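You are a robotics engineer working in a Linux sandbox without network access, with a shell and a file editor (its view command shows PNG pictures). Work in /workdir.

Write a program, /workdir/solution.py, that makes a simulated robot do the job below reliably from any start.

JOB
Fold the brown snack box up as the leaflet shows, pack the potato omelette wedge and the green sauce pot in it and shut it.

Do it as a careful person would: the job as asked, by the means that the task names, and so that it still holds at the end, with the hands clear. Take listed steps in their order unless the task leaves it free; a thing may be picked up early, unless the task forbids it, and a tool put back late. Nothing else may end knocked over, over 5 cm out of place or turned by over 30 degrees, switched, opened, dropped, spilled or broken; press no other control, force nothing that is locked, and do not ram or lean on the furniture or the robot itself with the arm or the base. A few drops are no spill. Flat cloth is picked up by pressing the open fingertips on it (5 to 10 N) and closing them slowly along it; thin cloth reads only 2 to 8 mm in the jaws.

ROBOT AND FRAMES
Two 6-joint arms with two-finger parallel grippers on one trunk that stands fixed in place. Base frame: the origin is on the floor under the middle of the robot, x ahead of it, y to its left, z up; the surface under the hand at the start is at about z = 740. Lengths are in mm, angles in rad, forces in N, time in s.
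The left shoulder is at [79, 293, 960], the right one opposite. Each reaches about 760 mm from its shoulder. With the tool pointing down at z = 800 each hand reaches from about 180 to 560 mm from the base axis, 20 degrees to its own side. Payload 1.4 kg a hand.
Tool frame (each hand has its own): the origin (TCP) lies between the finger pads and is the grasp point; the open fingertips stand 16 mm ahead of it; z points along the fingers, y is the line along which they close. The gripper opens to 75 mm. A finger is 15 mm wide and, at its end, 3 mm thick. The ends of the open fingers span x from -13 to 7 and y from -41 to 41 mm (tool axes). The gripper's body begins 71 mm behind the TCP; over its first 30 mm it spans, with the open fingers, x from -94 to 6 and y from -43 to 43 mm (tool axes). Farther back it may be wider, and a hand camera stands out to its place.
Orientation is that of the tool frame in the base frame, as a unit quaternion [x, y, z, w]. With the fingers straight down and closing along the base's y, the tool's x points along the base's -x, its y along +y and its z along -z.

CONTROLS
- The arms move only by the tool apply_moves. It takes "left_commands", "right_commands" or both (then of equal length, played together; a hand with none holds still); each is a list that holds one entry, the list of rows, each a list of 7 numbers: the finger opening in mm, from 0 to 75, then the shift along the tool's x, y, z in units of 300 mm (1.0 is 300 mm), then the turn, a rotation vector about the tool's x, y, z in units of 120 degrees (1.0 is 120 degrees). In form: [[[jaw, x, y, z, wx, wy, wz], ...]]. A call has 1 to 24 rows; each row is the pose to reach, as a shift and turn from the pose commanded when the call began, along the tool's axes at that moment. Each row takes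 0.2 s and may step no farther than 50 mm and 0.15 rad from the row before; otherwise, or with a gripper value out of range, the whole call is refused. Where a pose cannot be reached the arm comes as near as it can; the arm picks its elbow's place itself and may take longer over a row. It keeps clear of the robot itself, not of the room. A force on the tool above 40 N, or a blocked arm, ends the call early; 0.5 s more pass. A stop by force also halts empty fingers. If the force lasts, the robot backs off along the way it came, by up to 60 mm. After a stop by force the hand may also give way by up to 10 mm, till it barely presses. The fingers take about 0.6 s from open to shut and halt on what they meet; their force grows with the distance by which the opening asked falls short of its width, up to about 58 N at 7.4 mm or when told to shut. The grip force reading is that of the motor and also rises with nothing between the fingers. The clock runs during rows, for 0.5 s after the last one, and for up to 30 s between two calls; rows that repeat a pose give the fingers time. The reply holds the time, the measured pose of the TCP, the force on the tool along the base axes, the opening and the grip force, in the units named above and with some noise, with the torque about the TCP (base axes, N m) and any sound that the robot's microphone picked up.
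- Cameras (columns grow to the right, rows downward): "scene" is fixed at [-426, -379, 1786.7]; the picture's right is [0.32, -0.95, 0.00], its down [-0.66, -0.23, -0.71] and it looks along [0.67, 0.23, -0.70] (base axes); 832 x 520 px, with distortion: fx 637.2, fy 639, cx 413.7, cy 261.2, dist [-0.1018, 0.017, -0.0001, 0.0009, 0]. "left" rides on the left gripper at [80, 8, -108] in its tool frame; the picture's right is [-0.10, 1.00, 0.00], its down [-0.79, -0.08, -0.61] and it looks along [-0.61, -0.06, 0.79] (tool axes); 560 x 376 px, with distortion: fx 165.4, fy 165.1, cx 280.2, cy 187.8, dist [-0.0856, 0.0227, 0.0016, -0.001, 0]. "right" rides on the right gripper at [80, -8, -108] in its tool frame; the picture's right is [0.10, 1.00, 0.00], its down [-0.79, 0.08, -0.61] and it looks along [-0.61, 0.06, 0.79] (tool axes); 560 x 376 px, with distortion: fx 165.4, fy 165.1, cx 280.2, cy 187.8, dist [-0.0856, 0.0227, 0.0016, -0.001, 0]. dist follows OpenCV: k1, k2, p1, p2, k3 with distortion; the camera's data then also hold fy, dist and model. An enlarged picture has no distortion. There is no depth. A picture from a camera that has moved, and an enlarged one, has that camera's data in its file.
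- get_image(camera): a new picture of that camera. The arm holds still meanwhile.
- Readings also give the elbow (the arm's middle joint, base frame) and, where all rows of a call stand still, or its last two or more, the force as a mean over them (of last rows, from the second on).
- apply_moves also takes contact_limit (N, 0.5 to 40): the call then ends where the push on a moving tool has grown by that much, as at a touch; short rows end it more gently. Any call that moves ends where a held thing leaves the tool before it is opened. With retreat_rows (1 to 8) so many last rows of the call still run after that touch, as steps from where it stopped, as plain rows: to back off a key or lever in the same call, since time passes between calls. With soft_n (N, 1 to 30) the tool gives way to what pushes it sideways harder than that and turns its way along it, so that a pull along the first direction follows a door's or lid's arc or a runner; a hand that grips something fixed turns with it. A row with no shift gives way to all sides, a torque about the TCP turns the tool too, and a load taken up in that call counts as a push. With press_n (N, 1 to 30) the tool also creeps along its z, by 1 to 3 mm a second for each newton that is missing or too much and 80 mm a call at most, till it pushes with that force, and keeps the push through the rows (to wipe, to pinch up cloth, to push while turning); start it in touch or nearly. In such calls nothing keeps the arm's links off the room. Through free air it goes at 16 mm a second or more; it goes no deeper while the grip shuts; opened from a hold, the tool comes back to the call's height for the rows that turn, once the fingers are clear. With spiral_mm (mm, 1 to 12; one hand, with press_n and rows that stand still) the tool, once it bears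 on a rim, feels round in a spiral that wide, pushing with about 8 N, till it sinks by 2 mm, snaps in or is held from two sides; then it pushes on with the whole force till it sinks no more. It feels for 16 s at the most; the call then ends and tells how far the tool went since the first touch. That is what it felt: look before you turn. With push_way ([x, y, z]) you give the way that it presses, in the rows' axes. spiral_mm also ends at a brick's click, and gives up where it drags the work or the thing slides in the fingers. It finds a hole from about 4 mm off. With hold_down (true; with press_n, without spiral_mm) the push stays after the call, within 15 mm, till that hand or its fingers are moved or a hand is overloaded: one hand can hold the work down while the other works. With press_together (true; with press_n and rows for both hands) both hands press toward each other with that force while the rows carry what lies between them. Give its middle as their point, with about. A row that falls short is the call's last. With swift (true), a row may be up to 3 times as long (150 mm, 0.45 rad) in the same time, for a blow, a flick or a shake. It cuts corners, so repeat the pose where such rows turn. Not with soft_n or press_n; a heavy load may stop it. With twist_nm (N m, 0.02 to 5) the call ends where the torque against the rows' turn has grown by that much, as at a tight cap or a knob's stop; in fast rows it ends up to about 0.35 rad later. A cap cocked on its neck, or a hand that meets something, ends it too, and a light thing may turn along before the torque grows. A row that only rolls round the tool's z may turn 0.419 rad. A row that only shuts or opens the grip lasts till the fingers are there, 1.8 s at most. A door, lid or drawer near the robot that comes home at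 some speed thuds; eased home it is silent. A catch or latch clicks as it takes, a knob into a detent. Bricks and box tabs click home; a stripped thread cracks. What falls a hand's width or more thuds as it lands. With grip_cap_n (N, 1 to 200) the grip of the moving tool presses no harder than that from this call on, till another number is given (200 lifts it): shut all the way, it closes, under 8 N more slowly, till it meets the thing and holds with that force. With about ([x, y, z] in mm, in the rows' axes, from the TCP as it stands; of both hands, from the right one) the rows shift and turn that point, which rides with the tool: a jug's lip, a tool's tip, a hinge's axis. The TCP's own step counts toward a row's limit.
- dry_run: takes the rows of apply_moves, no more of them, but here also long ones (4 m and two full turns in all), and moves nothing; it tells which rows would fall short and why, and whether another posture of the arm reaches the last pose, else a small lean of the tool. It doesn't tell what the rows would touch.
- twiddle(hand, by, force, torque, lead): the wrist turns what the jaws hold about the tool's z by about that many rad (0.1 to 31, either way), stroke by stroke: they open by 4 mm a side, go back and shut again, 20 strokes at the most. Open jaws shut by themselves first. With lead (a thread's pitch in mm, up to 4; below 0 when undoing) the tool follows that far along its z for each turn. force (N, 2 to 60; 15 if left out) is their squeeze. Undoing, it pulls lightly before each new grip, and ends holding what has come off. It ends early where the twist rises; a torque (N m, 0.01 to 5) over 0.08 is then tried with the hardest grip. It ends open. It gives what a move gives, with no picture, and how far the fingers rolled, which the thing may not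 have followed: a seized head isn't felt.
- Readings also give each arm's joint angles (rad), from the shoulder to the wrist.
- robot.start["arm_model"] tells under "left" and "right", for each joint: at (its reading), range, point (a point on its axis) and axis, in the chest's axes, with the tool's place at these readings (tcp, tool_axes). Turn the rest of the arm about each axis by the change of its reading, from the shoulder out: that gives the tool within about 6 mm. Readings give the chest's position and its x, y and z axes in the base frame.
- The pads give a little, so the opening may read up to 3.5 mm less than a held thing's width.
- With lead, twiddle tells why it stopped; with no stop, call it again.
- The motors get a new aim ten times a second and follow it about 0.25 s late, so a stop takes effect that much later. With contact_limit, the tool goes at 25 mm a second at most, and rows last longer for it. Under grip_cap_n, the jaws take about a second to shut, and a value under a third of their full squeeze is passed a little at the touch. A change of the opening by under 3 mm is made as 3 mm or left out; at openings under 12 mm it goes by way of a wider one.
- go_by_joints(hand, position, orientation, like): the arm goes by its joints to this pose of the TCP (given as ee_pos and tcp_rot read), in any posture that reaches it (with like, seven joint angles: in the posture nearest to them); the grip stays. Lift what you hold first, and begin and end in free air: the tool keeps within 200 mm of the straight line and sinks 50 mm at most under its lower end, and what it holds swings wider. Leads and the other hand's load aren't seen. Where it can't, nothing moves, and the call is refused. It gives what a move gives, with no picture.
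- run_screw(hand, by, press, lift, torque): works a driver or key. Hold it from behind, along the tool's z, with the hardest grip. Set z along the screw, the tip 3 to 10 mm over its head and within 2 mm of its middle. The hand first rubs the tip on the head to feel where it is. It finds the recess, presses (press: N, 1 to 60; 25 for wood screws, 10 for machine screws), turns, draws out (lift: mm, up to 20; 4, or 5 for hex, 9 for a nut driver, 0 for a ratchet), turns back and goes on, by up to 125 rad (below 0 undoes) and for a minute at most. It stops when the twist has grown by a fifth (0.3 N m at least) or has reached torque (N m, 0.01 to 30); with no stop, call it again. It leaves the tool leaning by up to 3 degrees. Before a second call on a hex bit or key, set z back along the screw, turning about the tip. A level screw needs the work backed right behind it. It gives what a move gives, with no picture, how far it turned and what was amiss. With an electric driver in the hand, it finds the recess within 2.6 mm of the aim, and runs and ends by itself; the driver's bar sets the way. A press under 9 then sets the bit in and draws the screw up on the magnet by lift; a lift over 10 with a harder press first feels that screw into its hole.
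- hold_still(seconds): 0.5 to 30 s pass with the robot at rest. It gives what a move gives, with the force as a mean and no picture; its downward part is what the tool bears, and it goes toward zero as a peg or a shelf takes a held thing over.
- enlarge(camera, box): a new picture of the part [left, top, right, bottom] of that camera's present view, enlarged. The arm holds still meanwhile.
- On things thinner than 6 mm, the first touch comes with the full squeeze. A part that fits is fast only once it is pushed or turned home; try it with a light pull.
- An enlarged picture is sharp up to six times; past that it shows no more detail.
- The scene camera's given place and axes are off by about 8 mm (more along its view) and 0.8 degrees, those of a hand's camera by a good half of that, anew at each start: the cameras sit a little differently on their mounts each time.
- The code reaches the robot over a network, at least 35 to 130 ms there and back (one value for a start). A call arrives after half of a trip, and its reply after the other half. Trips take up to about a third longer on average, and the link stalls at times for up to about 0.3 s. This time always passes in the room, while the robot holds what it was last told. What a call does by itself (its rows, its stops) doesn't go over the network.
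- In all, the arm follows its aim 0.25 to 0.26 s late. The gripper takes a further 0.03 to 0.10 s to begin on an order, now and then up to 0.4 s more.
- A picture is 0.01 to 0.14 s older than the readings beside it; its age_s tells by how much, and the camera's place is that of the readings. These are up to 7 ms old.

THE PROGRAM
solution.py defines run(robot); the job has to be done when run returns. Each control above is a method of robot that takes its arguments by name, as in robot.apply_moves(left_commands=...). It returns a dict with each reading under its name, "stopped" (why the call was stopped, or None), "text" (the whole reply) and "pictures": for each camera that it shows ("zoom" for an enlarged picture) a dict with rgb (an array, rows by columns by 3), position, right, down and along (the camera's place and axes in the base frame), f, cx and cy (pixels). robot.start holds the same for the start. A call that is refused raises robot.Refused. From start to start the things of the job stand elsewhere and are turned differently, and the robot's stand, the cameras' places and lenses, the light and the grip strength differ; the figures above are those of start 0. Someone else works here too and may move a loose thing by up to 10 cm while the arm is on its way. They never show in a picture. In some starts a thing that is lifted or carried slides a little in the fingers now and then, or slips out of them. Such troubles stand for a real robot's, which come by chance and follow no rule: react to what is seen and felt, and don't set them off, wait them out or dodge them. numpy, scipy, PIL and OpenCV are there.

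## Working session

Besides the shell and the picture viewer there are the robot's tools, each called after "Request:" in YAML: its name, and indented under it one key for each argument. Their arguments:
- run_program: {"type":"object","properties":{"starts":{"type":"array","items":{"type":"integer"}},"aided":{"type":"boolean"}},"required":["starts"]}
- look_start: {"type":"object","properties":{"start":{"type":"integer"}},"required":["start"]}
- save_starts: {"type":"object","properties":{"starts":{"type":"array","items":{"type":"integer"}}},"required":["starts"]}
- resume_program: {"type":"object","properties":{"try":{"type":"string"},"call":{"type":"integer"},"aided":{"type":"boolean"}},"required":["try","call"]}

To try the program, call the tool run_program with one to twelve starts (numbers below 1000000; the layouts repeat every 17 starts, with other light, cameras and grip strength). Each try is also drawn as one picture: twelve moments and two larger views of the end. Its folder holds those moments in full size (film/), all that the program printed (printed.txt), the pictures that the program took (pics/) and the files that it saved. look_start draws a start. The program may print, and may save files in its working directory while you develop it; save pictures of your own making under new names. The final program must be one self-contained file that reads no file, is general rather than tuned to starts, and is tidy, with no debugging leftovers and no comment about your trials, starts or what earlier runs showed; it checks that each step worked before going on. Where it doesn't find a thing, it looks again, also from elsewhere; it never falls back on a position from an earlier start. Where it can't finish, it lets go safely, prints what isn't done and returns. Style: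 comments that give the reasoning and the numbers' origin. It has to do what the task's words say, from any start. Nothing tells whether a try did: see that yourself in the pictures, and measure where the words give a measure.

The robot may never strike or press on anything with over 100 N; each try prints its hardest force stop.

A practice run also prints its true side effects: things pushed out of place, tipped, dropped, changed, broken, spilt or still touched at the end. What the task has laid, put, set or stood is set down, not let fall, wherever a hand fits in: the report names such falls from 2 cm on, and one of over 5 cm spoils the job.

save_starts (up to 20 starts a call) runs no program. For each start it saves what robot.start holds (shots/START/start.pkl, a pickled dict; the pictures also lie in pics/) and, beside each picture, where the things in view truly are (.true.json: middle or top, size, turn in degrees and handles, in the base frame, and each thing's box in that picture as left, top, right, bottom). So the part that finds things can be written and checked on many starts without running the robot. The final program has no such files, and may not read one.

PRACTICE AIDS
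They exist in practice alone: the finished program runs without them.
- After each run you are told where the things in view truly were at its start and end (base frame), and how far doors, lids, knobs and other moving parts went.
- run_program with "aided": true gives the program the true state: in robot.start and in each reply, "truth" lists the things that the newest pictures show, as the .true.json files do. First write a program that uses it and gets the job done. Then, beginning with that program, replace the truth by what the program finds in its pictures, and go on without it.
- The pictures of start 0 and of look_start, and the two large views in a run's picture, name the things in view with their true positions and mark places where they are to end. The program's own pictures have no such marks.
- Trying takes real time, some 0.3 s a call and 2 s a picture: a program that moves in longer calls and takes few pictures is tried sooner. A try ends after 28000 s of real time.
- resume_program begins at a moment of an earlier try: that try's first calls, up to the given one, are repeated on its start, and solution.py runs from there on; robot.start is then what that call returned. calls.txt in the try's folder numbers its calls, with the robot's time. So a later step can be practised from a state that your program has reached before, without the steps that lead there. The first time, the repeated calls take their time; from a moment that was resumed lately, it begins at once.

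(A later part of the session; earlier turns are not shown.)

Request:
run_program:
  starts: [120,121,122,123,176,126,128,131,133,135]
  aided: true

```text
start 120: the program ran to its end; ended at 1525 s after 615 calls; force stops 0; side effects: none; picture: runs/082_start120/film.png
truly, at the start (base frame, mm): brown snack box middle [312.0, -105.0, 741.0], turned 111.0 degrees; potato omelette wedge middle [568.0, 39.0, 752.0], turned 44.0 degrees; brown snack box inside top [311.0, -106.0, 742.0], turned 111.0 degrees; green sauce pot middle [449.0, 63.0, 752.0], turned -67.0 degrees; brown snack box right ear middle [355.0, 31.0, 741.0], turned to -0.0 degrees (shut 90.0, open 0.0); brown snack box right side wall middle [272.0, -1.0, 741.0], turned to -0.0 degrees (shut 90.0, open 0.0); brown snack box left side wall middle [353.0, -210.0, 741.0], turned to -0.0 degrees (shut 90.0, open 0.0); brown snack box back wall middle [226.0, -139.0, 741.0], turned to -0.0 degrees (shut 90.0, open 0.0); brown snack box front wall middle [399.0, -71.0, 741.0], turned to -0.0 degrees (shut 90.0, open 0.0); brown snack box left ear middle [436.0, -177.0, 741.0], turned to -0.0 degrees (shut 90.0, open 0.0); brown snack box wall top middle [430.0, -59.0, 741.0], turned to -0.0 degrees (shut 90.0, open 0.0); brown snack box inner wall middle [461.0, -47.0, 741.0], turned to -0.0 degrees (shut 90.0, open 0.0); brown snack box lid middle [142.0, -171.0, 741.0], turned to -0.0 degrees (shut 90.0, open 0.0); brown snack box lid flap middle [63.0, -202.0, 741.0], turned to 0.0 degrees (shut 90.0, open 0.0); leaflet middle [477.0, -430.0, 873.0], turned -138.0 degrees
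truly, at the end (base frame, mm): brown snack box middle [404.0, -54.0, 741.0], turned 172.0 degrees; leaflet middle [477.0, -430.0, 873.0], turned -138.0 degrees; brown snack box back wall middle [396.0, -114.0, 772.0], turned to 91.1 degrees (shut 90.0, open 0.0); brown snack box lid middle [404.0, -56.0, 799.0], turned to 92.7 degrees (shut 90.0, open 0.0); brown snack box right side wall middle [325.0, -42.0, 772.0], turned to 90.8 degrees (shut 90.0, open 0.0); brown snack box wall top middle [413.0, 6.0, 803.0], turned to 85.5 degrees (shut 90.0, open 0.0); brown snack box left side wall middle [485.0, -65.0, 772.0], turned to 89.8 degrees (shut 90.0, open 0.0); brown snack box front wall middle [413.0, 8.0, 772.0], turned to 89.6 degrees (shut 90.0, open 0.0); brown snack box lid flap middle [411.0, -5.0, 769.0], turned to 101.0 degrees (shut 90.0, open 0.0); brown snack box inner wall middle [412.0, 3.0, 773.0], turned to 93.8 degrees (shut 90.0, open 0.0)
truly, parts that move: brown snack box right ear turns from 90 (shut) to 0 (open) degrees: -0 at the start, -27.5 to 162.8 on the way, 89.6 at the end; brown snack box right side wall turns from 90 (shut) to 0 (open) degrees: -0 at the start, -0 to 153.2 on the way, 90.8 at the end; brown snack box left side wall turns from 90 (shut) to 0 (open) degrees: -0 at the start, -0 to 156.9 on the way, 89.8 at the end; brown snack box back wall turns from 90 (shut) to 0 (open) degrees: -0 at the start, -0.2 to 91.5 on the way, 91.1 at the end; brown snack box front wall turns from 90 (shut) to 0 (open) degrees: -0 at the start, -0.1 to 90.5 on the way, 89.6 at the end; brown snack box left ear turns from 90 (shut) to 0 (open) degrees: -0 at the start, -42.9 to 156.2 on the way, 89.6 at the end; brown snack box wall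 top turns from 90 (shut) to 0 (open) degrees: -0 at the start, -0.6 to 90.3 on the way, 85.5 at the end; brown snack box inner wall turns from 90 (shut) to 0 (open) degrees: -0 at the start, -0.2 to 140.7 on the way, 93.8 at the end
Done.
t1525 n615 prepare,Lwall+,Lwall+,Lwall+,Lwall+,Lwall+,Lwall+,Lwall+,Fwall+,Linner,Lwall-,Lwall-,Fwall-,ear+,ear-,F_front,Lflap,Lflap,Lflap,Lflap,Lflap,Lflap,Lflap,Lflap,Fflap,raise_lid,packpot,packwedge,lower_lid,tuck_flap,press_lid,None,None

start 121: the program ran to its end; ended at 1253 s after 518 calls; force stops 0; side effects: none; picture: runs/082_start121/film.png
truly, at the start (base frame, mm): brown snack box middle [471.0, -155.0, 741.0], turned -172.0 degrees; potato omelette wedge middle [572.0, 141.0, 752.0], turned 125.0 degrees; brown snack box inside top [471.0, -156.0, 742.0], turned -172.0 degrees; green sauce pot middle [442.0, 67.0, 752.0], turned 43.0 degrees; brown snack box right side wall middle [360.0, -170.0, 741.0], turned to -0.0 degrees (shut 90.0, open 0.0); brown snack box right ear middle [348.0, -82.0, 741.0], turned to -0.0 degrees (shut 90.0, open 0.0); brown snack box front wall middle [458.0, -62.0, 741.0], turned to -0.0 degrees (shut 90.0, open 0.0); brown snack box back wall middle [484.0, -247.0, 741.0], turned to -0.0 degrees (shut 90.0, open 0.0); brown snack box wall top middle [454.0, -29.0, 741.0], turned to -0.0 degrees (shut 90.0, open 0.0); brown snack box inner wall middle [449.0, 3.0, 741.0], turned to -0.0 degrees (shut 90.0, open 0.0); brown snack box lid middle [496.0, -336.0, 741.0], turned to -0.0 degrees (shut 90.0, open 0.0); brown snack box left side wall middle [582.0, -139.0, 741.0], turned to -0.0 degrees (shut 90.0, open 0.0); brown snack box left ear middle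 [569.0, -51.0, 741.0], turned to -0.0 degrees (shut 90.0, open 0.0); brown snack box lid flap middle [507.0, -420.0, 741.0], turned to 0.0 degrees (shut 90.0, open 0.0); raw quail middle [471.0, 728.0, 771.0], turned -87.0 degrees
truly, at the end (base frame, mm): brown snack box middle [443.0, -88.0, 741.0], turned -176.0 degrees; green sauce pot middle [407.0, -93.0, 754.0], turned -27.0 degrees; brown snack box back wall middle [447.0, -149.0, 772.0], turned to 91.3 degrees (shut 90.0, open 0.0); brown snack box lid middle [443.0, -90.0, 804.0], turned to 87.9 degrees (shut 90.0, open 0.0); brown snack box right side wall middle [362.0, -93.0, 772.0], turned to 90.3 degrees (shut 90.0, open 0.0); brown snack box wall top middle [439.0, -28.0, 803.0], turned to 87.2 degrees (shut 90.0, open 0.0); brown snack box right ear middle [388.0, -31.0, 772.0], turned to 89.6 degrees (shut 90.0, open 0.0); brown snack box lid flap middle [440.0, -37.0, 778.0], turned to 102.8 degrees (shut 90.0, open 0.0); brown snack box inner wall middle [440.0, -31.0, 773.0], turned to 92.1 degrees (shut 90.0, open 0.0); brown snack box front wall middle [439.0, -25.0, 772.0], turned to 89.5 degrees (shut 90.0, open 0.0); brown snack box left side wall middle [524.0, -83.0, 772.0], turned to 90.0 degrees (shut 90.0, open 0.0)
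truly, parts that move: brown snack box right side wall turns from 90 (shut) to 0 (open) degrees: -0 at the start, -0 to 153.9 on the way, 90.3 at the end; brown snack box right ear turns from 90 (shut) to 0 (open) degrees: -0 at the start, -29.9 to 163.7 on the way, 89.6 at the end; brown snack box front wall turns from 90 (shut) to 0 (open) degrees: -0 at the start, -0.1 to 90.5 on the way, 89.5 at the end; brown snack box back wall turns from 90 (shut) to 0 (open) degrees: -0 at the start, -0.6 to 91.4 on the way, 91.3 at the end; brown snack box wall top turns from 90 (shut) to 0 (open) degrees: -0 at the start, -0.4 to 91.1 on the way, 87.2 at the end; brown snack box inner wall turns from 90 (shut) to 0 (open) degrees: -0 at the start, -0.2 to 140.4 on the way, 92.1 at the end; brown snack box lid turns from 90 (shut) to 0 (open) degrees: -0 at the start, -29.3 to 87.9 on the way, 87.9 at the end; brown snack box left side wall turns from 90 (shut) to 0 (open) degrees: -0 at the start, -0 to 154.9 on the way, 90 at the end
Done.
t1253 n518 prepare,Lwall-,Fwall-,Fwall-,Linner,Lwall+,Fwall+,ear+,ear-,F_front,Lflap,Fflap,raise_lid,packpot,packwedge,lower_lid,tuck_flap,press_lid,None,None

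start 122: the program ran to its end; ended at 1070 s after 444 calls; force stops 0; side effects: none; picture: runs/082_start122/film.png
truly, at the start (base frame, mm): brown snack box middle [331.0, -57.0, 741.0], turned 120.0 degrees; potato omelette wedge middle [563.0, -10.0, 752.0], turned 91.0 degrees; brown snack box inside top [330.0, -58.0, 742.0], turned 120.0 degrees; green sauce pot middle [393.0, 93.0, 754.0], turned 102.0 degrees; brown snack box back wall middle [250.0, -103.0, 741.0], turned to -0.0 degrees (shut 90.0, open 0.0); brown snack box left side wall middle [386.0, -155.0, 741.0], turned to -0.0 degrees (shut 90.0, open 0.0); brown snack box lid middle [172.0, -147.0, 741.0], turned to 0.0 degrees (shut 90.0, open 0.0); brown snack box left ear middle [463.0, -110.0, 741.0], turned to -0.0 degrees (shut 90.0, open 0.0); brown snack box lid flap middle [98.0, -189.0, 741.0], turned to 0.0 degrees (shut 90.0, open 0.0); brown snack box front wall middle [412.0, -11.0, 741.0], turned to -0.0 degrees (shut 90.0, open 0.0); brown snack box right side wall middle [276.0, 40.0, 741.0], turned to -0.0 degrees (shut 90.0, open 0.0); brown snack box wall top middle [441.0, 5.0, 741.0], turned to 0.0 degrees (shut 90.0, open 0.0); brown snack box right ear middle [353.0, 84.0, 741.0], turned to -0.0 degrees (shut 90.0, open 0.0); brown snack box inner wall middle [470.0, 21.0, 741.0], turned to 0.0 degrees (shut 90.0, open 0.0); leaflet middle [472.0, -460.0, 873.0], turned -135.0 degrees
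truly, at the end (base frame, mm): brown snack box middle [358.0, -21.0, 741.0], turned 154.0 degrees; leaflet middle [472.0, -460.0, 873.0], turned -135.0 degrees; brown snack box back wall middle [331.0, -76.0, 772.0], turned to 91.1 degrees (shut 90.0, open 0.0); brown snack box wall top middle [384.0, 33.0, 803.0], turned to 88.7 degrees (shut 90.0, open 0.0); brown snack box lid middle [357.0, -23.0, 801.0], turned to 91.3 degrees (shut 90.0, open 0.0); brown snack box left side wall middle [431.0, -56.0, 772.0], turned to 89.7 degrees (shut 90.0, open 0.0); brown snack box front wall middle [385.0, 35.0, 772.0], turned to 89.6 degrees (shut 90.0, open 0.0); brown snack box inner wall middle [383.0, 31.0, 773.0], turned to 90.7 degrees (shut 90.0, open 0.0); brown snack box right side wall middle [285.0, 15.0, 772.0], turned to 89.7 degrees (shut 90.0, open 0.0)
truly, parts that move: brown snack box back wall turns from 90 (shut) to 0 (open) degrees: -0 at the start, -0.4 to 91.5 on the way, 91.1 at the end; brown snack box left side wall turns from 90 (shut) to 0 (open) degrees: -0 at the start, -0 to 155.2 on the way, 89.7 at the end; brown snack box lid turns from 90 (shut) to 0 (open) degrees: 0 at the start, -29 to 91.3 on the way, 91.3 at the end; brown snack box left ear turns from 90 (shut) to 0 (open) degrees: -0 at the start, -35.5 to 156.5 on the way, 89.6 at the end; brown snack box lid flap turns from 90 (shut) to 0 (open) degrees: 0 at the start, 0 to 172 on the way, 102.8 at the end; brown snack box front wall turns from 90 (shut) to 0 (open) degrees: -0 at the start, -0.1 to 90.5 on the way, 89.6 at the end; brown snack box right side wall turns from 90 (shut) to 0 (open) degrees: -0 at the start, -0 to 153.8 on the way, 89.7 at the end; brown snack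 box wall top turns from 90 (shut) to 0 (open) degrees: 0 at the start, -0.1 to 92.2 on the way, 88.7 at the end
Done.
t1070 n444 prepare,Lwall+,Fwall+,Linner,Lwall-,Fwall-,ear+,ear-,F_front,Lflap,Fflap,raise_lid,packpot,packwedge,lower_lid,tuck_flap,press_lid,press_lid,None,None

start 123: the program ran to its end; ended at 577 s after 347 calls; force stops 0; side effects: none; picture: runs/082_start123/film.png
truly, at the start (base frame, mm): brown snack box middle [399.0, -251.0, 741.0], turned 132.0 degrees; potato omelette wedge middle [595.0, -5.0, 752.0], turned -109.0 degrees; brown snack box inside top [398.0, -251.0, 742.0], turned 132.0 degrees; green sauce pot middle [416.0, 73.0, 752.0], turned 107.0 degrees; brown snack box right side wall middle [325.0, -167.0, 741.0], turned to -0.0 degrees (shut 90.0, open 0.0); brown snack box back wall middle [330.0, -313.0, 741.0], turned to -0.0 degrees (shut 90.0, open 0.0); brown snack box right ear middle [391.0, -108.0, 741.0], turned to -0.0 degrees (shut 90.0, open 0.0); brown snack box front wall middle [469.0, -188.0, 741.0], turned to -0.0 degrees (shut 90.0, open 0.0); brown snack box wall top middle [494.0, -166.0, 741.0], turned to -0.0 degrees (shut 90.0, open 0.0); brown snack box lid middle [263.0, -372.0, 741.0], turned to -0.0 degrees (shut 90.0, open 0.0); brown snack box left side wall middle [474.0, -334.0, 741.0], turned to -0.0 degrees (shut 90.0, open 0.0); brown snack box inner wall middle [518.0, -144.0, 741.0], turned to -0.0 degrees (shut 90.0, open 0.0); brown snack box left ear middle [540.0, -275.0, 741.0], turned to -0.0 degrees (shut 90.0, open 0.0); brown snack box lid flap middle [200.0, -429.0, 741.0], turned to 0.0 degrees (shut 90.0, open 0.0); leaflet middle [626.0,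 -415.0, 873.0], turned -136.0 degrees
truly, at the end (base frame, mm): brown snack box middle [400.0, -252.0, 741.0], turned 132.0 degrees; potato omelette wedge middle [595.0, -5.0, 752.0], turned -109.0 degrees; brown snack box inside top [399.0, -252.0, 742.0], turned 132.0 degrees; green sauce pot middle [550.0, 213.0, 752.0], turned 106.0 degrees; brown snack box right side wall middle [346.0, -191.0, 772.0], turned to 89.0 degrees (shut 90.0, open 0.0); brown snack box back wall middle [330.0, -313.0, 741.0], turned to -0.0 degrees (shut 90.0, open 0.0); brown snack box lid middle [263.0, -373.0, 741.0], turned to 0.0 degrees (shut 90.0, open 0.0); brown snack box right ear middle [410.0, -128.0, 772.0], turned to -8.9 degrees (shut 90.0, open 0.0); brown snack box lid flap middle [200.0, -429.0, 741.0], turned to 0.0 degrees (shut 90.0, open 0.0); brown snack box left side wall middle [475.0, -336.0, 741.0], turned to 0.0 degrees (shut 90.0, open 0.0); brown snack box front wall middle [470.0, -190.0, 741.0], turned to 0.0 degrees (shut 90.0, open 0.0); brown snack box wall top middle [495.0, -168.0, 741.0], turned to 0.0 degrees (shut 90.0, open 0.0); brown snack box left ear middle [541.0, -276.0, 741.0], turned to 0.0 degrees (shut 90.0, open 0.0); leaflet middle [626.0, -415.0, 873.0], turned -136.0 degrees; brown snack box inner wall middle [520.0, -146.0, 741.0], turned to 0.0 degrees (shut 90.0, open 0.0)
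truly, parts that move: brown snack box right side wall turns from 90 (shut) to 0 (open) degrees: -0 at the start, -0 to 150.6 on the way, 89 at the end; brown snack box back wall turns from 90 (shut) to 0 (open) degrees: -0 at the start, -0 to -0 on the way, -0 at the end; brown snack box right ear turns from 90 (shut) to 0 (open) degrees: -0 at the start, -22.2 to -0 on the way, -8.9 at the end; brown snack box front wall turns from 90 (shut) to 0 (open) degrees: -0 at the start, -0 to -0 on the way, 0 at the end; brown snack box wall top turns from 90 (shut) to 0 (open) degrees: -0 at the start, -0 to -0 on the way, 0 at the end; brown snack box lid turns from 90 (shut) to 0 (open) degrees: -0 at the start, -0 to -0 on the way, 0 at the end; brown snack box left side wall turns from 90 (shut) to 0 (open) degrees: -0 at the start, -0 to -0 on the way, 0 at the end; brown snack box inner wall turns from 90 (shut) to 0 (open) degrees: -0 at the start, -0 to -0 on the way, 0 at the end
lift inner: the wedge is not where it was
lift inner: the wedge is not where it was
lift inner: the wedge is not where it was
lift inner: the wedge is not where it was
lift inner: the wedge is not where it was
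lift inner: the wedge is not where it was
lift inner: the wedge is not where it was
lift inner: the wedge is not where it was
lift inner: the wedge is not where it was
lift inner: the wedge is not where it was
lift inner: the wedge is not where it was
lift inner: the wedge is not where it was
Not done: the box is not folded up, the pot is not packed, the wedge is not packed, the lid is not shut
t576 n347 prepare,Lwall-,Fwall-,Linner,!,Linner,!,Linner,!,Linner,!,Linner,!,Linner,!,Linner,!,Linner,!,Linner,!,Linner,!,Linner,!,Linner,!,Linner

start 176: the program ran to its end; ended at 1177 s after 481 calls; force stops 0; side effects: none; picture: runs/082_start176/film.png
truly, at the start (base frame, mm): brown snack box middle [437.0, -133.0, 741.0], turned 168.0 degrees; potato omelette wedge middle [724.0, 82.0, 752.0], turned -63.0 degrees; brown snack box inside top [437.0, -134.0, 742.0], turned 168.0 degrees; green sauce pot middle [688.0, -61.0, 752.0], turned -23.0 degrees; brown snack box back wall middle [418.0, -224.0, 741.0], turned to -0.0 degrees (shut 90.0, open 0.0); brown snack box lid middle [400.0, -311.0, 741.0], turned to -0.0 degrees (shut 90.0, open 0.0); brown snack box right side wall middle [327.0, -110.0, 741.0], turned to -0.0 degrees (shut 90.0, open 0.0); brown snack box lid flap middle [383.0, -395.0, 741.0], turned to 0.0 degrees (shut 90.0, open 0.0); brown snack box right ear middle [346.0, -23.0, 741.0], turned to -0.0 degrees (shut 90.0, open 0.0); brown snack box front wall middle [456.0, -41.0, 741.0], turned to -0.0 degrees (shut 90.0, open 0.0); brown snack box left side wall middle [547.0, -155.0, 741.0], turned to -0.0 degrees (shut 90.0, open 0.0); brown snack box wall top middle [463.0, -9.0, 741.0], turned to -0.0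 degrees (shut 90.0, open 0.0); brown snack box left ear middle [565.0, -68.0, 741.0], turned to -0.0 degrees (shut 90.0, open 0.0); brown snack box inner wall middle [470.0, 24.0, 741.0], turned to -0.0 degrees (shut 90.0, open 0.0); leaflet middle [693.0, -408.0, 873.0], turned -129.0 degrees
truly, at the end (base frame, mm): brown snack box middle [408.0, -50.0, 741.0], turned 158.0 degrees; brown snack box inside top [407.0, -51.0, 742.0], turned 158.0 degrees; brown snack box back wall middle [385.0, -107.0, 772.0], turned to 91.3 degrees (shut 90.0, open 0.0); brown snack box lid middle [407.0, -52.0, 799.0], turned to 92.9 degrees (shut 90.0, open 0.0); brown snack box right side wall middle [332.0, -20.0, 772.0], turned to 89.6 degrees (shut 90.0, open 0.0); brown snack box left side wall middle [483.0, -80.0, 772.0], turned to 90.0 degrees (shut 90.0, open 0.0); brown snack box right ear middle [382.0, 25.0, 772.0], turned to 89.6 degrees (shut 90.0, open 0.0); brown snack box wall top middle [430.0, 6.0, 803.0], turned to 86.3 degrees (shut 90.0, open 0.0); brown snack box lid flap middle [425.0, -6.0, 769.0], turned to 104.0 degrees (shut 90.0, open 0.0); brown snack box front wall middle [431.0, 8.0, 772.0], turned to 89.6 degrees (shut 90.0, open 0.0); brown snack box inner wall middle [429.0, 3.0, 773.0], turned to 93.0 degrees (shut 90.0, open 0.0)
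truly, parts that move: brown snack box back wall turns from 90 (shut) to 0 (open) degrees: -0 at the start, -0.1 to 91.5 on the way, 91.3 at the end; brown snack box lid turns from 90 (shut) to 0 (open) degrees: -0 at the start, -28.5 to 92.9 on the way, 92.9 at the end; brown snack box right side wall turns from 90 (shut) to 0 (open) degrees: -0 at the start, -0 to 151.2 on the way, 89.6 at the end; brown snack box lid flap turns from 90 (shut) to 0 (open) degrees: 0 at the start, 0 to 172 on the way, 104 at the end; brown snack box right ear turns from 90 (shut) to 0 (open) degrees: -0 at the start, -23.5 to 161.4 on the way, 89.6 at the end; brown snack box front wall turns from 90 (shut) to 0 (open) degrees: -0 at the start, -0.1 to 90.5 on the way, 89.6 at the end; brown snack box left side wall turns from 90 (shut) to 0 (open) degrees: -0 at the start, -0 to 155.2 on the way, 90 at the end; brown snack box wall top turns from 90 (shut) to 0 (open) degrees: -0 at the start, -0.7 to 91 on the way, 86.3 at the end
pack wedge: the wedge had to be drawn nearer first
Done.
t1177 n481 prepare,Lwall-,Lwall-,Fwall-,Linner,Linner,Lwall+,Lwall+,Fwall+,ear+,ear-,F_front,Lflap,Lflap,Fflap,raise_lid,packpot,packwedge,!,packwedge,lower_lid,tuck_flap,press_lid,None,None

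start 126: the program ran to its end; ended at 1036 s after 427 calls; force stops 0; side effects: none; picture: runs/082_start126/film.png
truly, at the start (base frame, mm): brown snack box middle [402.0, -202.0, 741.0], turned 162.0 degrees; potato omelette wedge middle [491.0, 206.0, 752.0], turned 57.0 degrees; brown snack box inside top [402.0, -203.0, 742.0], turned 162.0 degrees; green sauce pot middle [445.0, 81.0, 752.0], turned 163.0 degrees; brown snack box right side wall middle [296.0, -166.0, 741.0], turned to -0.0 degrees (shut 90.0, open 0.0); brown snack box back wall middle [373.0, -290.0, 741.0], turned to -0.0 degrees (shut 90.0, open 0.0); brown snack box right ear middle [324.0, -82.0, 741.0], turned to -0.0 degrees (shut 90.0, open 0.0); brown snack box front wall middle [431.0, -113.0, 741.0], turned to -0.0 degrees (shut 90.0, open 0.0); brown snack box lid middle [344.0, -375.0, 741.0], turned to -0.0 degrees (shut 90.0, open 0.0); brown snack box wall top middle [442.0, -82.0, 741.0], turned to -0.0 degrees (shut 90.0, open 0.0); brown snack box left side wall middle [508.0, -237.0, 741.0], turned to -0.0 degrees (shut 90.0, open 0.0); brown snack box inner wall middle [452.0, -50.0, 741.0], turned to -0.0 degrees (shut 90.0, open 0.0); brown snack box left ear middle [536.0, -152.0, 741.0], turned to -0.0 degrees (shut 90.0, open 0.0); brown snack box lid flap middle [318.0, -456.0, 741.0], turned to 0.0 degrees (shut 90.0, open 0.0); raw quail middle [371.0, 728.0, 771.0], turned -87.0 degrees; wooden spit handle middle [480.0, 720.0, 753.0], turned -90.0 degrees
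truly, at the end (base frame, mm): brown snack box middle [406.0, -51.0, 741.0], turned 157.0 degrees; brown snack box inside top [406.0, -52.0, 742.0], turned 157.0 degrees; brown snack box back wall middle [382.0, -107.0, 772.0], turned to 91.1 degrees (shut 90.0, open 0.0); brown snack box lid middle [406.0, -53.0, 799.0], turned to 92.9 degrees (shut 90.0, open 0.0); brown snack box right ear middle [382.0, 25.0, 772.0], turned to 89.6 degrees (shut 90.0, open 0.0); brown snack box left side wall middle [481.0, -83.0, 772.0], turned to 89.8 degrees (shut 90.0, open 0.0); brown snack box right side wall middle [332.0, -19.0, 772.0], turned to 89.8 degrees (shut 90.0, open 0.0); brown snack box wall top middle [430.0, 4.0, 803.0], turned to 86.7 degrees (shut 90.0, open 0.0); brown snack box front wall middle [431.0, 7.0, 772.0], turned to 89.6 degrees (shut 90.0, open 0.0); brown snack box inner wall middle [429.0, 2.0, 773.0], turned to 92.6 degrees (shut 90.0, open 0.0); brown snack box lid flap middle [425.0, -7.0, 769.0], turned to 102.7 degrees (shut 90.0, open 0.0)
truly, parts that move: brown snack box right side wall turns from 90 (shut) to 0 (open) degrees: -0 at the start, -0 to 152.6 on the way, 89.8 at the end; brown snack box back wall turns from 90 (shut) to 0 (open) degrees: -0 at the start, -0.4 to 91.5 on the way, 91.1 at the end; brown snack box right ear turns from 90 (shut) to 0 (open) degrees: -0 at the start, -27.5 to 161.8 on the way, 89.6 at the end; brown snack box front wall turns from 90 (shut) to 0 (open) degrees: -0 at the start, -0.1 to 90.5 on the way, 89.6 at the end; brown snack box lid turns from 90 (shut) to 0 (open) degrees: -0 at the start, -29.1 to 92.9 on the way, 92.9 at the end; brown snack box wall top turns from 90 (shut) to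 0 (open) degrees: -0 at the start, -0 to 91.4 on the way, 86.7 at the end; brown snack box left side wall turns from 90 (shut) to 0 (open) degrees: -0 at the start, -0 to 155.8 on the way, 89.8 at the end; brown snack box inner wall turns from 90 (shut) to 0 (open) degrees: -0 at the start, -0.1 to 140.8 on the way, 92.6 at the end
Done.
t1036 n427 prepare,Lwall+,Lwall+,Fwall+,Linner,Lwall-,Fwall-,ear+,ear-,F_front,Lflap,Fflap,raise_lid,packpot,packwedge,lower_lid,tuck_flap,press_lid,None,None

start 128: the program ran to its end; ended at 457 s after 230 calls; force stops 0; side effects: none; picture: runs/082_start128/film.png
truly, at the start (base frame, mm): brown snack box middle [354.0, -129.0, 741.0], turned 170.0 degrees; potato omelette wedge middle [604.0, 15.0, 752.0], turned -131.0 degrees; brown snack box inside top [354.0, -130.0, 742.0], turned 170.0 degrees; green sauce pot middle [493.0, 136.0, 752.0], turned -4.0 degrees; brown snack box back wall middle [339.0, -221.0, 741.0], turned to -0.0 degrees (shut 90.0, open 0.0); brown snack box lid middle [324.0, -309.0, 741.0], turned to -0.0 degrees (shut 90.0, open 0.0); brown snack box right side wall middle [244.0, -110.0, 741.0], turned to -0.0 degrees (shut 90.0, open 0.0); brown snack box left side wall middle [465.0, -148.0, 741.0], turned to -0.0 degrees (shut 90.0, open 0.0); brown snack box front wall middle [370.0, -37.0, 741.0], turned to -0.0 degrees (shut 90.0, open 0.0); leaflet middle [588.0, -264.0, 873.0], turned -125.0 degrees; brown snack box lid flap middle [310.0, -393.0, 741.0], turned to 0.0 degrees (shut 90.0, open 0.0); brown snack box right ear middle [259.0, -23.0, 741.0], turned to -0.0 degrees (shut 90.0, open 0.0); brown snack box left ear middle [479.0, -60.0, 741.0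], turned to -0.0 degrees (shut 90.0, open 0.0); brown snack box wall top middle [376.0, -4.0, 741.0], turned to -0.0 degrees (shut 90.0, open 0.0); brown snack box inner wall middle [381.0, 28.0, 741.0], turned to -0.0 degrees (shut 90.0, open 0.0)
truly, at the end (base frame, mm): brown snack box middle [413.0, -82.0, 741.0], turned 139.0 degrees; potato omelette wedge middle [614.0, 8.0, 752.0], turned -115.0 degrees; brown snack box inside top [413.0, -83.0, 742.0], turned 139.0 degrees; green sauce pot middle [493.0, 136.0, 752.0], turned -4.0 degrees; brown snack box lid flap middle [238.0, -285.0, 741.0], turned to 0.0 degrees (shut 90.0, open 0.0); brown snack box lid middle [294.0, -220.0, 741.0], turned to 0.0 degrees (shut 90.0, open 0.0); brown snack box back wall middle [352.0, -153.0, 741.0], turned to 0.1 degrees (shut 90.0, open 0.0); leaflet middle [588.0, -264.0, 873.0], turned -125.0 degrees; brown snack box left side wall middle [474.0, -135.0, 772.0], turned to 90.9 degrees (shut 90.0, open 0.0); brown snack box right ear middle [388.0, 57.0, 751.0], turned to 0.9 degrees (shut 90.0, open 0.0); brown snack box right side wall middle [329.0, -10.0, 750.0], turned to 16.9 degrees (shut 90.0, open 0.0); brown snack box left ear middle [538.0, -73.0, 772.0], turned to -15.2 degrees (shut 90.0, open 0.0)
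truly, parts that move: brown snack box back wall turns from 90 (shut) to 0 (open) degrees: -0 at the start, -0 to 0.1 on the way, 0.1 at the end; brown snack box lid turns from 90 (shut) to 0 (open) degrees: -0 at the start, -0 to 0.1 on the way, 0 at the end; brown snack box right side wall turns from 90 (shut) to 0 (open) degrees: -0 at the start, -0 to 16.9 on the way, 16.9 at the end; brown snack box left side wall turns from 90 (shut) to 0 (open) degrees: -0 at the start, -0 to 154.9 on the way, 90.9 at the end; brown snack box front wall turns from 90 (shut) to 0 (open) degrees: -0 at the start, -0.2 to 0.2 on the way, -0.2 at the end; brown snack box lid flap turns from 90 (shut) to 0 (open) degrees: 0 at the start, 0 to 0 on the way, 0 at the end; brown snack box right ear turns from 90 (shut) to 0 (open) degrees: -0 at the start, -0 to 1 on the way, 0.9 at the end; brown snack box left ear turns from 90 (shut) to 0 (open) degrees: -0 at the start, -34.3 to -0 on the way, -15.2 at the end
fold wall-: no hand can reach the wedge
fold wall-: no hand can reach the wedge
fold wall-: no hand can reach the wedge
fold wall-: no hand can reach the wedge
fold wall-: no hand can reach the wedge
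fold wall-: no hand can reach the wedge
Not done: the box is not folded up, the pot is not packed, the wedge is not packed, the lid is not shut
t457 n230 prepare,Lwall+,Fwall+,Linner,Lwall-,Fwall-,Fwall-,!,Fwall-,!,Fwall-,!,Fwall-,!,Fwall-,!,Fwall-,!,Fwall-

start 131: the program ran to its end; ended at 1163 s after 483 calls; force stops 0; side effects: none; picture: runs/082_start131/film.png
truly, at the start (base frame, mm): brown snack box middle [257.0, -149.0, 741.0], turned 101.0 degrees; potato omelette wedge middle [612.0, 33.0, 752.0], turned 178.0 degrees; brown snack box inside top [256.0, -150.0, 742.0], turned 101.0 degrees; green sauce pot middle [342.0, 97.0, 752.0], turned -95.0 degrees; leaflet middle [510.0, -362.0, 873.0], turned -118.0 degrees; brown snack box left ear middle [366.0, -242.0, 741.0], turned to -0.0 degrees (shut 90.0, open 0.0); brown snack box left side wall middle [279.0, -259.0, 741.0], turned to -0.0 degrees (shut 90.0, open 0.0); brown snack box front wall middle [349.0, -132.0, 741.0], turned to -0.0 degrees (shut 90.0, open 0.0); brown snack box wall top middle [382.0, -125.0, 741.0], turned to -0.0 degrees (shut 90.0, open 0.0); brown snack box inner wall middle [414.0, -119.0, 741.0], turned to -0.0 degrees (shut 90.0, open 0.0); brown snack box back wall middle [166.0, -167.0, 741.0], turned to -0.0 degrees (shut 90.0, open 0.0); brown snack box right ear middle [324.0, -23.0, 741.0], turned to -0.0 degrees (shut 90.0, open 0.0); brown snack box right side wall middle [236.0, -39.0, 741.0], turned to -0.0 degrees (shut 90.0, open 0.0)
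truly, at the end (base frame, mm): brown snack box middle [295.0, 1.0, 741.0], turned 175.0 degrees; leaflet middle [510.0, -362.0, 873.0], turned -118.0 degrees; brown snack box wall top middle [301.0, 61.0, 803.0], turned to 86.9 degrees (shut 90.0, open 0.0); brown snack box back wall middle [290.0, -60.0, 772.0], turned to 91.1 degrees (shut 90.0, open 0.0); brown snack box front wall middle [301.0, 63.0, 772.0], turned to 89.5 degrees (shut 90.0, open 0.0); brown snack box right ear middle [250.0, 66.0, 772.0], turned to 89.6 degrees (shut 90.0, open 0.0); brown snack box inner wall middle [301.0, 58.0, 773.0], turned to 92.5 degrees (shut 90.0, open 0.0); brown snack box lid flap middle [300.0, 51.0, 775.0], turned to 102.7 degrees (shut 90.0, open 0.0); brown snack box lid middle [295.0, -1.0, 802.0], turned to 89.6 degrees (shut 90.0, open 0.0); brown snack box left side wall middle [376.0, -6.0, 772.0], turned to 89.7 degrees (shut 90.0, open 0.0); brown snack box right side wall middle [215.0, 9.0, 772.0], turned to 89.8 degrees (shut 90.0, open 0.0)
truly, parts that move: brown snack box left ear turns from 90 (shut) to 0 (open) degrees: -0 at the start, -31.4 to 157.5 on the way, 89.6 at the end; brown snack box left side wall turns from 90 (shut) to 0 (open) degrees: -0 at the start, -0 to 154.3 on the way, 89.7 at the end; brown snack box front wall turns from 90 (shut) to 0 (open) degrees: -0 at the start, -0.3 to 90.5 on the way, 89.5 at the end; brown snack box wall top turns from 90 (shut) to 0 (open) degrees: -0 at the start, -0.1 to 91.1 on the way, 86.9 at the end; brown snack box inner wall turns from 90 (shut) to 0 (open) degrees: -0 at the start, -0.3 to 140.6 on the way, 92.5 at the end; brown snack box back wall turns from 90 (shut) to 0 (open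) degrees: -0 at the start, -0.5 to 91.5 on the way, 91.1 at the end; brown snack box right ear turns from 90 (shut) to 0 (open) degrees: -0 at the start, -39.9 to 158.6 on the way, 89.6 at the end; brown snack box right side wall turns from 90 (shut) to 0 (open) degrees: -0 at the start, -0 to 156 on the way, 89.8 at the end
Done.
t1163 n483 prepare,Lwall-,Lwall-,Fwall-,Linner,Linner,Fwall-,Lwall+,Lwall+,Fwall+,ear+,ear-,F_front,Lflap,Fflap,raise_lid,packpot,packwedge,lower_lid,tuck_flap,press_lid,None,None

start 133: the program ran to its end; ended at 1048 s after 418 calls; force stops 0; side effects: none; picture: runs/082_start133/film.png
truly, at the start (base frame, mm): brown snack box middle [407.0, -211.0, 741.0], turned 145.0 degrees; potato omelette wedge middle [576.0, 106.0, 752.0], turned 57.0 degrees; brown snack box inside top [406.0, -212.0, 742.0], turned 145.0 degrees; green sauce pot middle [399.0, 167.0, 752.0], turned -35.0 degrees; brown snack box right side wall middle [315.0, -146.0, 741.0], turned to -0.0 degrees (shut 90.0, open 0.0); brown snack box back wall middle [353.0, -287.0, 741.0], turned to -0.0 degrees (shut 90.0, open 0.0); brown snack box right ear middle [367.0, -73.0, 741.0], turned to -0.0 degrees (shut 90.0, open 0.0); brown snack box front wall middle [461.0, -134.0, 741.0], turned to -0.0 degrees (shut 90.0, open 0.0); raw quail middle [320.0, 678.0, 771.0], turned -87.0 degrees; brown snack box lid middle [301.0, -360.0, 741.0], turned to 0.0 degrees (shut 90.0, open 0.0); wooden spit handle middle [430.0, 670.0, 753.0], turned -90.0 degrees; brown snack box wall top middle [480.0, -107.0, 741.0], turned to -0.0 degrees (shut 90.0, open 0.0); brown snack box left side wall middle [498.0, -275.0, 741.0], turned to -0.0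 degrees (shut 90.0, open 0.0); brown snack box inner wall middle [499.0, -80.0, 741.0], turned to -0.0 degrees (shut 90.0, open 0.0); brown snack box left ear middle [549.0, -202.0, 741.0], turned to -0.0 degrees (shut 90.0, open 0.0); brown snack box lid flap middle [252.0, -429.0, 741.0], turned to 0.0 degrees (shut 90.0, open 0.0)
truly, at the end (base frame, mm): brown snack box middle [377.0, -28.0, 741.0], turned 155.0 degrees; brown snack box back wall middle [351.0, -83.0, 772.0], turned to 91.0 degrees (shut 90.0, open 0.0); brown snack box lid middle [376.0, -30.0, 801.0], turned to 90.7 degrees (shut 90.0, open 0.0); brown snack box wall top middle [402.0, 27.0, 803.0], turned to 87.1 degrees (shut 90.0, open 0.0); brown snack box left side wall middle [450.0, -62.0, 772.0], turned to 89.8 degrees (shut 90.0, open 0.0); brown snack box front wall middle [403.0, 29.0, 772.0], turned to 89.6 degrees (shut 90.0, open 0.0); brown snack box inner wall middle [401.0, 24.0, 773.0], turned to 92.2 degrees (shut 90.0, open 0.0); brown snack box right side wall middle [303.0, 7.0, 772.0], turned to 89.8 degrees (shut 90.0, open 0.0)
truly, parts that move: brown snack box right side wall turns from 90 (shut) to 0 (open) degrees: -0 at the start, -0 to 153.6 on the way, 89.8 at the end; brown snack box back wall turns from 90 (shut) to 0 (open) degrees: -0 at the start, -0.3 to 91.5 on the way, 91 at the end; brown snack box right ear turns from 90 (shut) to 0 (open) degrees: -0 at the start, -28.3 to 162.1 on the way, 89.6 at the end; brown snack box front wall turns from 90 (shut) to 0 (open) degrees: -0 at the start, -0.1 to 90.5 on the way, 89.6 at the end; brown snack box lid turns from 90 (shut) to 0 (open) degrees: 0 at the start, -28.9 to 90.7 on the way, 90.7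 at the end; brown snack box wall top turns from 90 (shut) to 0 (open) degrees: -0 at the start, -0.4 to 90.6 on the way, 87.1 at the end; brown snack box left side wall turns from 90 (shut) to 0 (open) degrees: -0 at the start, -0 to 155.8 on the way, 89.8 at the end; brown snack box inner wall turns from 90 (shut) to 0 (open) degrees: -0 at the start, -0 to 140.9 on the way, 92.2 at the end
Done.
t1048 n418 prepare,Lwall+,Lwall+,Fwall+,Linner,Lwall-,Fwall-,ear+,ear-,F_front,Lflap,Fflap,raise_lid,packpot,packwedge,lower_lid,tuck_flap,press_lid,None,None

start 135: the program ran to its end; ended at 1124 s after 459 calls; force stops 0; side effects: none; picture: runs/082_start135/film.png
truly, at the start (base frame, mm): brown snack box middle [454.0, -51.0, 741.0], turned 165.0 degrees; potato omelette wedge middle [543.0, 170.0, 752.0], turned -49.0 degrees; brown snack box inside top [454.0, -53.0, 742.0], turned 165.0 degrees; green sauce pot middle [644.0, 100.0, 752.0], turned -161.0 degrees; brown snack box right ear middle [370.0, 64.0, 741.0], turned to -0.0 degrees (shut 90.0, open 0.0); brown snack box right side wall middle [346.0, -22.0, 741.0], turned to -0.0 degrees (shut 90.0, open 0.0); brown snack box inner wall middle [496.0, 102.0, 741.0], turned to -0.0 degrees (shut 90.0, open 0.0); brown snack box wall top middle [488.0, 71.0, 741.0], turned to -0.0 degrees (shut 90.0, open 0.0); brown snack box front wall middle [479.0, 39.0, 741.0], turned to -0.0 degrees (shut 90.0, open 0.0); brown snack box back wall middle [429.0, -141.0, 741.0], turned to -0.0 degrees (shut 90.0, open 0.0); brown snack box lid middle [406.0, -228.0, 741.0], turned to -0.0 degrees (shut 90.0, open 0.0); brown snack box lid flap middle [383.0, -310.0, 741.0], turned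 to 0.0 degrees (shut 90.0, open 0.0); brown snack box left ear middle [585.0, 5.0, 741.0], turned to -0.0 degrees (shut 90.0, open 0.0); brown snack box left side wall middle [562.0, -81.0, 741.0], turned to -0.0 degrees (shut 90.0, open 0.0)
truly, at the end (base frame, mm): brown snack box middle [369.0, -36.0, 741.0], turned 156.0 degrees; brown snack box back wall middle [344.0, -92.0, 772.0], turned to 91.0 degrees (shut 90.0, open 0.0); brown snack box lid middle [368.0, -39.0, 800.0], turned to 92.1 degrees (shut 90.0, open 0.0); leaflet middle [599.0, -357.0, 873.0], turned -139.0 degrees; brown snack box wall top middle [394.0, 18.0, 803.0], turned to 86.3 degrees (shut 90.0, open 0.0); brown snack box left side wall middle [443.0, -70.0, 772.0], turned to 89.8 degrees (shut 90.0, open 0.0); brown snack box front wall middle [395.0, 20.0, 772.0], turned to 89.6 degrees (shut 90.0, open 0.0); brown snack box inner wall middle [393.0, 16.0, 773.0], turned to 93.0 degrees (shut 90.0, open 0.0); brown snack box right side wall middle [295.0, -3.0, 772.0], turned to 89.8 degrees (shut 90.0, open 0.0)
truly, parts that move: brown snack box right ear turns from 90 (shut) to 0 (open) degrees: -0 at the start, -23.4 to 160 on the way, 89.6 at the end; brown snack box right side wall turns from 90 (shut) to 0 (open) degrees: -0 at the start, -0 to 151.2 on the way, 89.8 at the end; brown snack box inner wall turns from 90 (shut) to 0 (open) degrees: -0 at the start, -0.2 to 141 on the way, 93 at the end; brown snack box wall top turns from 90 (shut) to 0 (open) degrees: -0 at the start, -0 to 91.2 on the way, 86.3 at the end; brown snack box front wall turns from 90 (shut) to 0 (open) degrees: -0 at the start, -0.1 to 90.5 on the way, 89.6 at the end; brown snack box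 back wall turns from 90 (shut) to 0 (open) degrees: -0 at the start, -0.6 to 91.5 on the way, 91 at the end; brown snack box lid turns from 90 (shut) to 0 (open) degrees: -0 at the start, -28.3 to 92.1 on the way, 92.1 at the end; brown snack box lid flap turns from 90 (shut) to 0 (open) degrees: 0 at the start, 0 to 172 on the way, 102.6 at the end
Done.
t1124 n459 prepare,Lwall-,Lwall-,Fwall-,Linner,Lwall+,Lwall+,Fwall+,ear+,ear-,F_front,Lflap,Lflap,Lflap,Fflap,raise_lid,packpot,packwedge,lower_lid,tuck_flap,press_lid,None,None
```

```bash
cd /workdir
./lg 082_start123 105 165 170; grep -a ' wedge [0-9]' runs/082_start123/log.txt | tail -14 | cut -c1-70; echo; ./lg 082_start128 120 175 170
```

```text
 105 release_load l [-248 419 3] err [-2 1 -0] jaw 61 | [400 -252 -48]
 106 release_load l [-248 418 99] err [-1 0 -4] jaw 61 | [400 -252 -48]
 109 wedge 0.17 None (array([595., -5., 752]), -109)
 RECOVER
 110 let_go r [-46 295 79] err [-0 1 1] jaw 74 | [400 -252 -48]
 111 let_go r [-46 295 79] err [-0 1 1] jaw 74 | [400 -252 -48]
 112 withdraw r [-74 283 147] err [-1 -1 -5] jaw 74 | [400 -252 -48]
 127 see [] 6 1111/1150 [396.9 -251.3 -48.5] [400 -252 -48] 
 127 pot 0.33 [544 212 0] (array([550., 213., 752]), 106)
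 127 wedge 0.58 [584 -12 -108] (array([595., -5., 752]), -109)
== 127 t251 lift inner | wall-=90 ear-=-11 back=-1 lid=1
 129 wedge 0.17 None (array([595., -5., 752]), -109)
 RECOVER
 130 let_go r [-46 295 79] err [1 1 1] jaw 74 | [400 -252 -48]
 131 let_go r [-46 295 79] err [1 1 1] jaw 74 | [400 -252 -48]
 132 withdraw r [-75 284 147] err [-0 -1 -5] jaw 74 | [400 -252 -48]
 147 see [] 6 1112/1145 [396.9 -251.3 -48.5] [400 -252 -48] 
 147 pot 0.32 [544 212 0] (array([550., 213., 752]), 106)
 147 wedge 0.58 [584 -16 -108] (array([595., -5., 752]), -109)
== 147 t280 lift inner | wall-=91 ear-=-10 front=-1 back=-1 lid=1
 149 wedge 0.17 None (array([595., -5., 752]), -109)
 RECOVER
 150 let_go r [-43 292 80] err [0 0 3] jaw 74 | [400 -252 -48]
 151 let_go r [-43 292 80] err [0 0 3] jaw 74 | [400 -252 -48]
 152 withdraw r [-72 283 148] err [-1 0 -5] jaw 74 | [400 -252 -48]
  209 wedge 0.17 None (array([595.,  -5., 752.]), -109)
  227 wedge 0.57 [ 584.  -12. -108.] (array([595.,  -5., 752.]), -109)
  229 wedge 0.17 None (array([595.,  -5., 752.]), -109)
  247 wedge 0.57 [ 584.  -16. -108.] (array([595.,  -5., 752.]), -109)
  249 wedge 0.17 None (array([595.,  -5., 752.]), -109)
  267 wedge 0.58 [ 584.  -12. -108.] (array([595.,  -5., 752.]), -109)
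  269 wedge 0.17 None (array([595.,  -5., 752.]), -109)
  287 wedge 0.57 [ 584.  -12. -108.] (array([595.,  -5., 752.]), -109)
  289 wedge 0.17 None (array([595.,  -5., 752.]), -109)
  307 wedge 0.57 [ 584.  -16. -108.] (array([595.,  -5., 752.]), -109)
  309 wedge 0.17 None (array([595.,  -5., 752.]), -109)
  327 wedge 0.57 [ 584.  -16. -108.] (array([595.,  -5., 752.]), -109)
  329 wedge 0.18 None (array([595.,  -5., 752.]), -109)
  347 wedge 0.57 [ 584.  -16. -108.] (array([595.,  -5., 752.]), -109)

 120 lift r [-105 -0 68] err [1 -0 -2] jaw 51 | [390 -59 -31]
 123 see ['wall-'] 1 227/264 [392.2 -62.3 -31.4] [390 -59 -31] 
== 123 t287 fold wall- | wall+=93 wall-=8 ear+=-15 ear-=1 front=1 inner=16
 plan left room 15 cpu 1 z[0.2 -0.1 -1 ]x[-0 -1 0.1] z[0 0 -1]x[-0.5 -0.9 0 ]
 126 see [] 1 178/186 [393.4 -63.6 -31.3] [390 -59 -31] 
 127 press r [23 -152 -1] err [-2 -2 -2] jaw 51 | [390 -59 -31]
 129 see [] 1 114/129 [392.5 -63.1 -31.2] [390 -59 -31] 
 130 sweep l [-143 -16 1] err [-5 -1 -2] jaw 0.0/40.6 | [390 -59 -31]
 131 sweep l [-110 2 -1] err [-72 17 -20] jaw 0.0/39.9 | wall-=3 [414 -82 -41]
 133 fold l [-100 -13 41] err [-1 2 -1] jaw 0.0/40.7 | wall-=17 [414 -83 -41]
 134 withdraw l [-114 11 115] err [0 1 -1] jaw 0.0/40.2 | [414 -83 -41]
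 135 let_up r [25 -155 7] err [-1 -5 -3] jaw 51 | [413 -82 -41]
 136 withdraw r [26 -151 89] err [0 -1 -1] jaw 51 | [413 -82 -41]
 141 see ['wall-', 'ear-'] 2 262/382 [416.7 -86.2 -41.4] [413 -82 -41] {'wall-': '109/17'} 
 141 see ['wall-', 'ear-'] 2 289/391 [416.7 -86.2 -41.4] [413 -82 -41] {'wall-': '45/17', 'ear-': '-10/1'} 
 141 see ['wall-', 'ear-'] 2 360/393 [416.6 -86.4 -41.4] [413 -82 -41] 
== 141 t336 fold wall- | wall+=92 wall-=18 ear+=-15 ear-=1 inner=15
 RECOVER
 142 let_go l [-38 4 105] err [-3 -1 -5] jaw 0.0/40.7 | [413 -82 -41]
 143 let_go l [-38 4 106] err [-3 -1 -4] jaw 16 | [413 -82 -41]
 144 withdraw l [-90 23 165] err [-1 0 -2] jaw 16 | [413 -82 -41]
 160 see [] 6 1142/1256 [416.3 -85.7 -41.3] [413 -82 -41] 
 160 wedge 0.61 [608 -4 -123] (array([614., 8., 752]), -115)
 160 pot 0.59 [496 128 0] (array([493., 136., 752]), -4)
== 160 t366 fold wall- | wall+=92 wall-=17 ear+=-15 ear-=1 inner=15
 RECOVER
 174 see [] 6 1134/1253 [416.3 -85.7 -41.4] [413 -82 -41] 
 174 wedge 0.62 [608 -4 -123] (array([614., 8., 752]), -115)
 174 pot 0.60 [496 128 0] (array([493., 136., 752]), -4)
== 174 t385 fold wall- | wall+=92 wall-=17 ear+=-15 ear-=1 front=1 inner=15
 RECOVER
```

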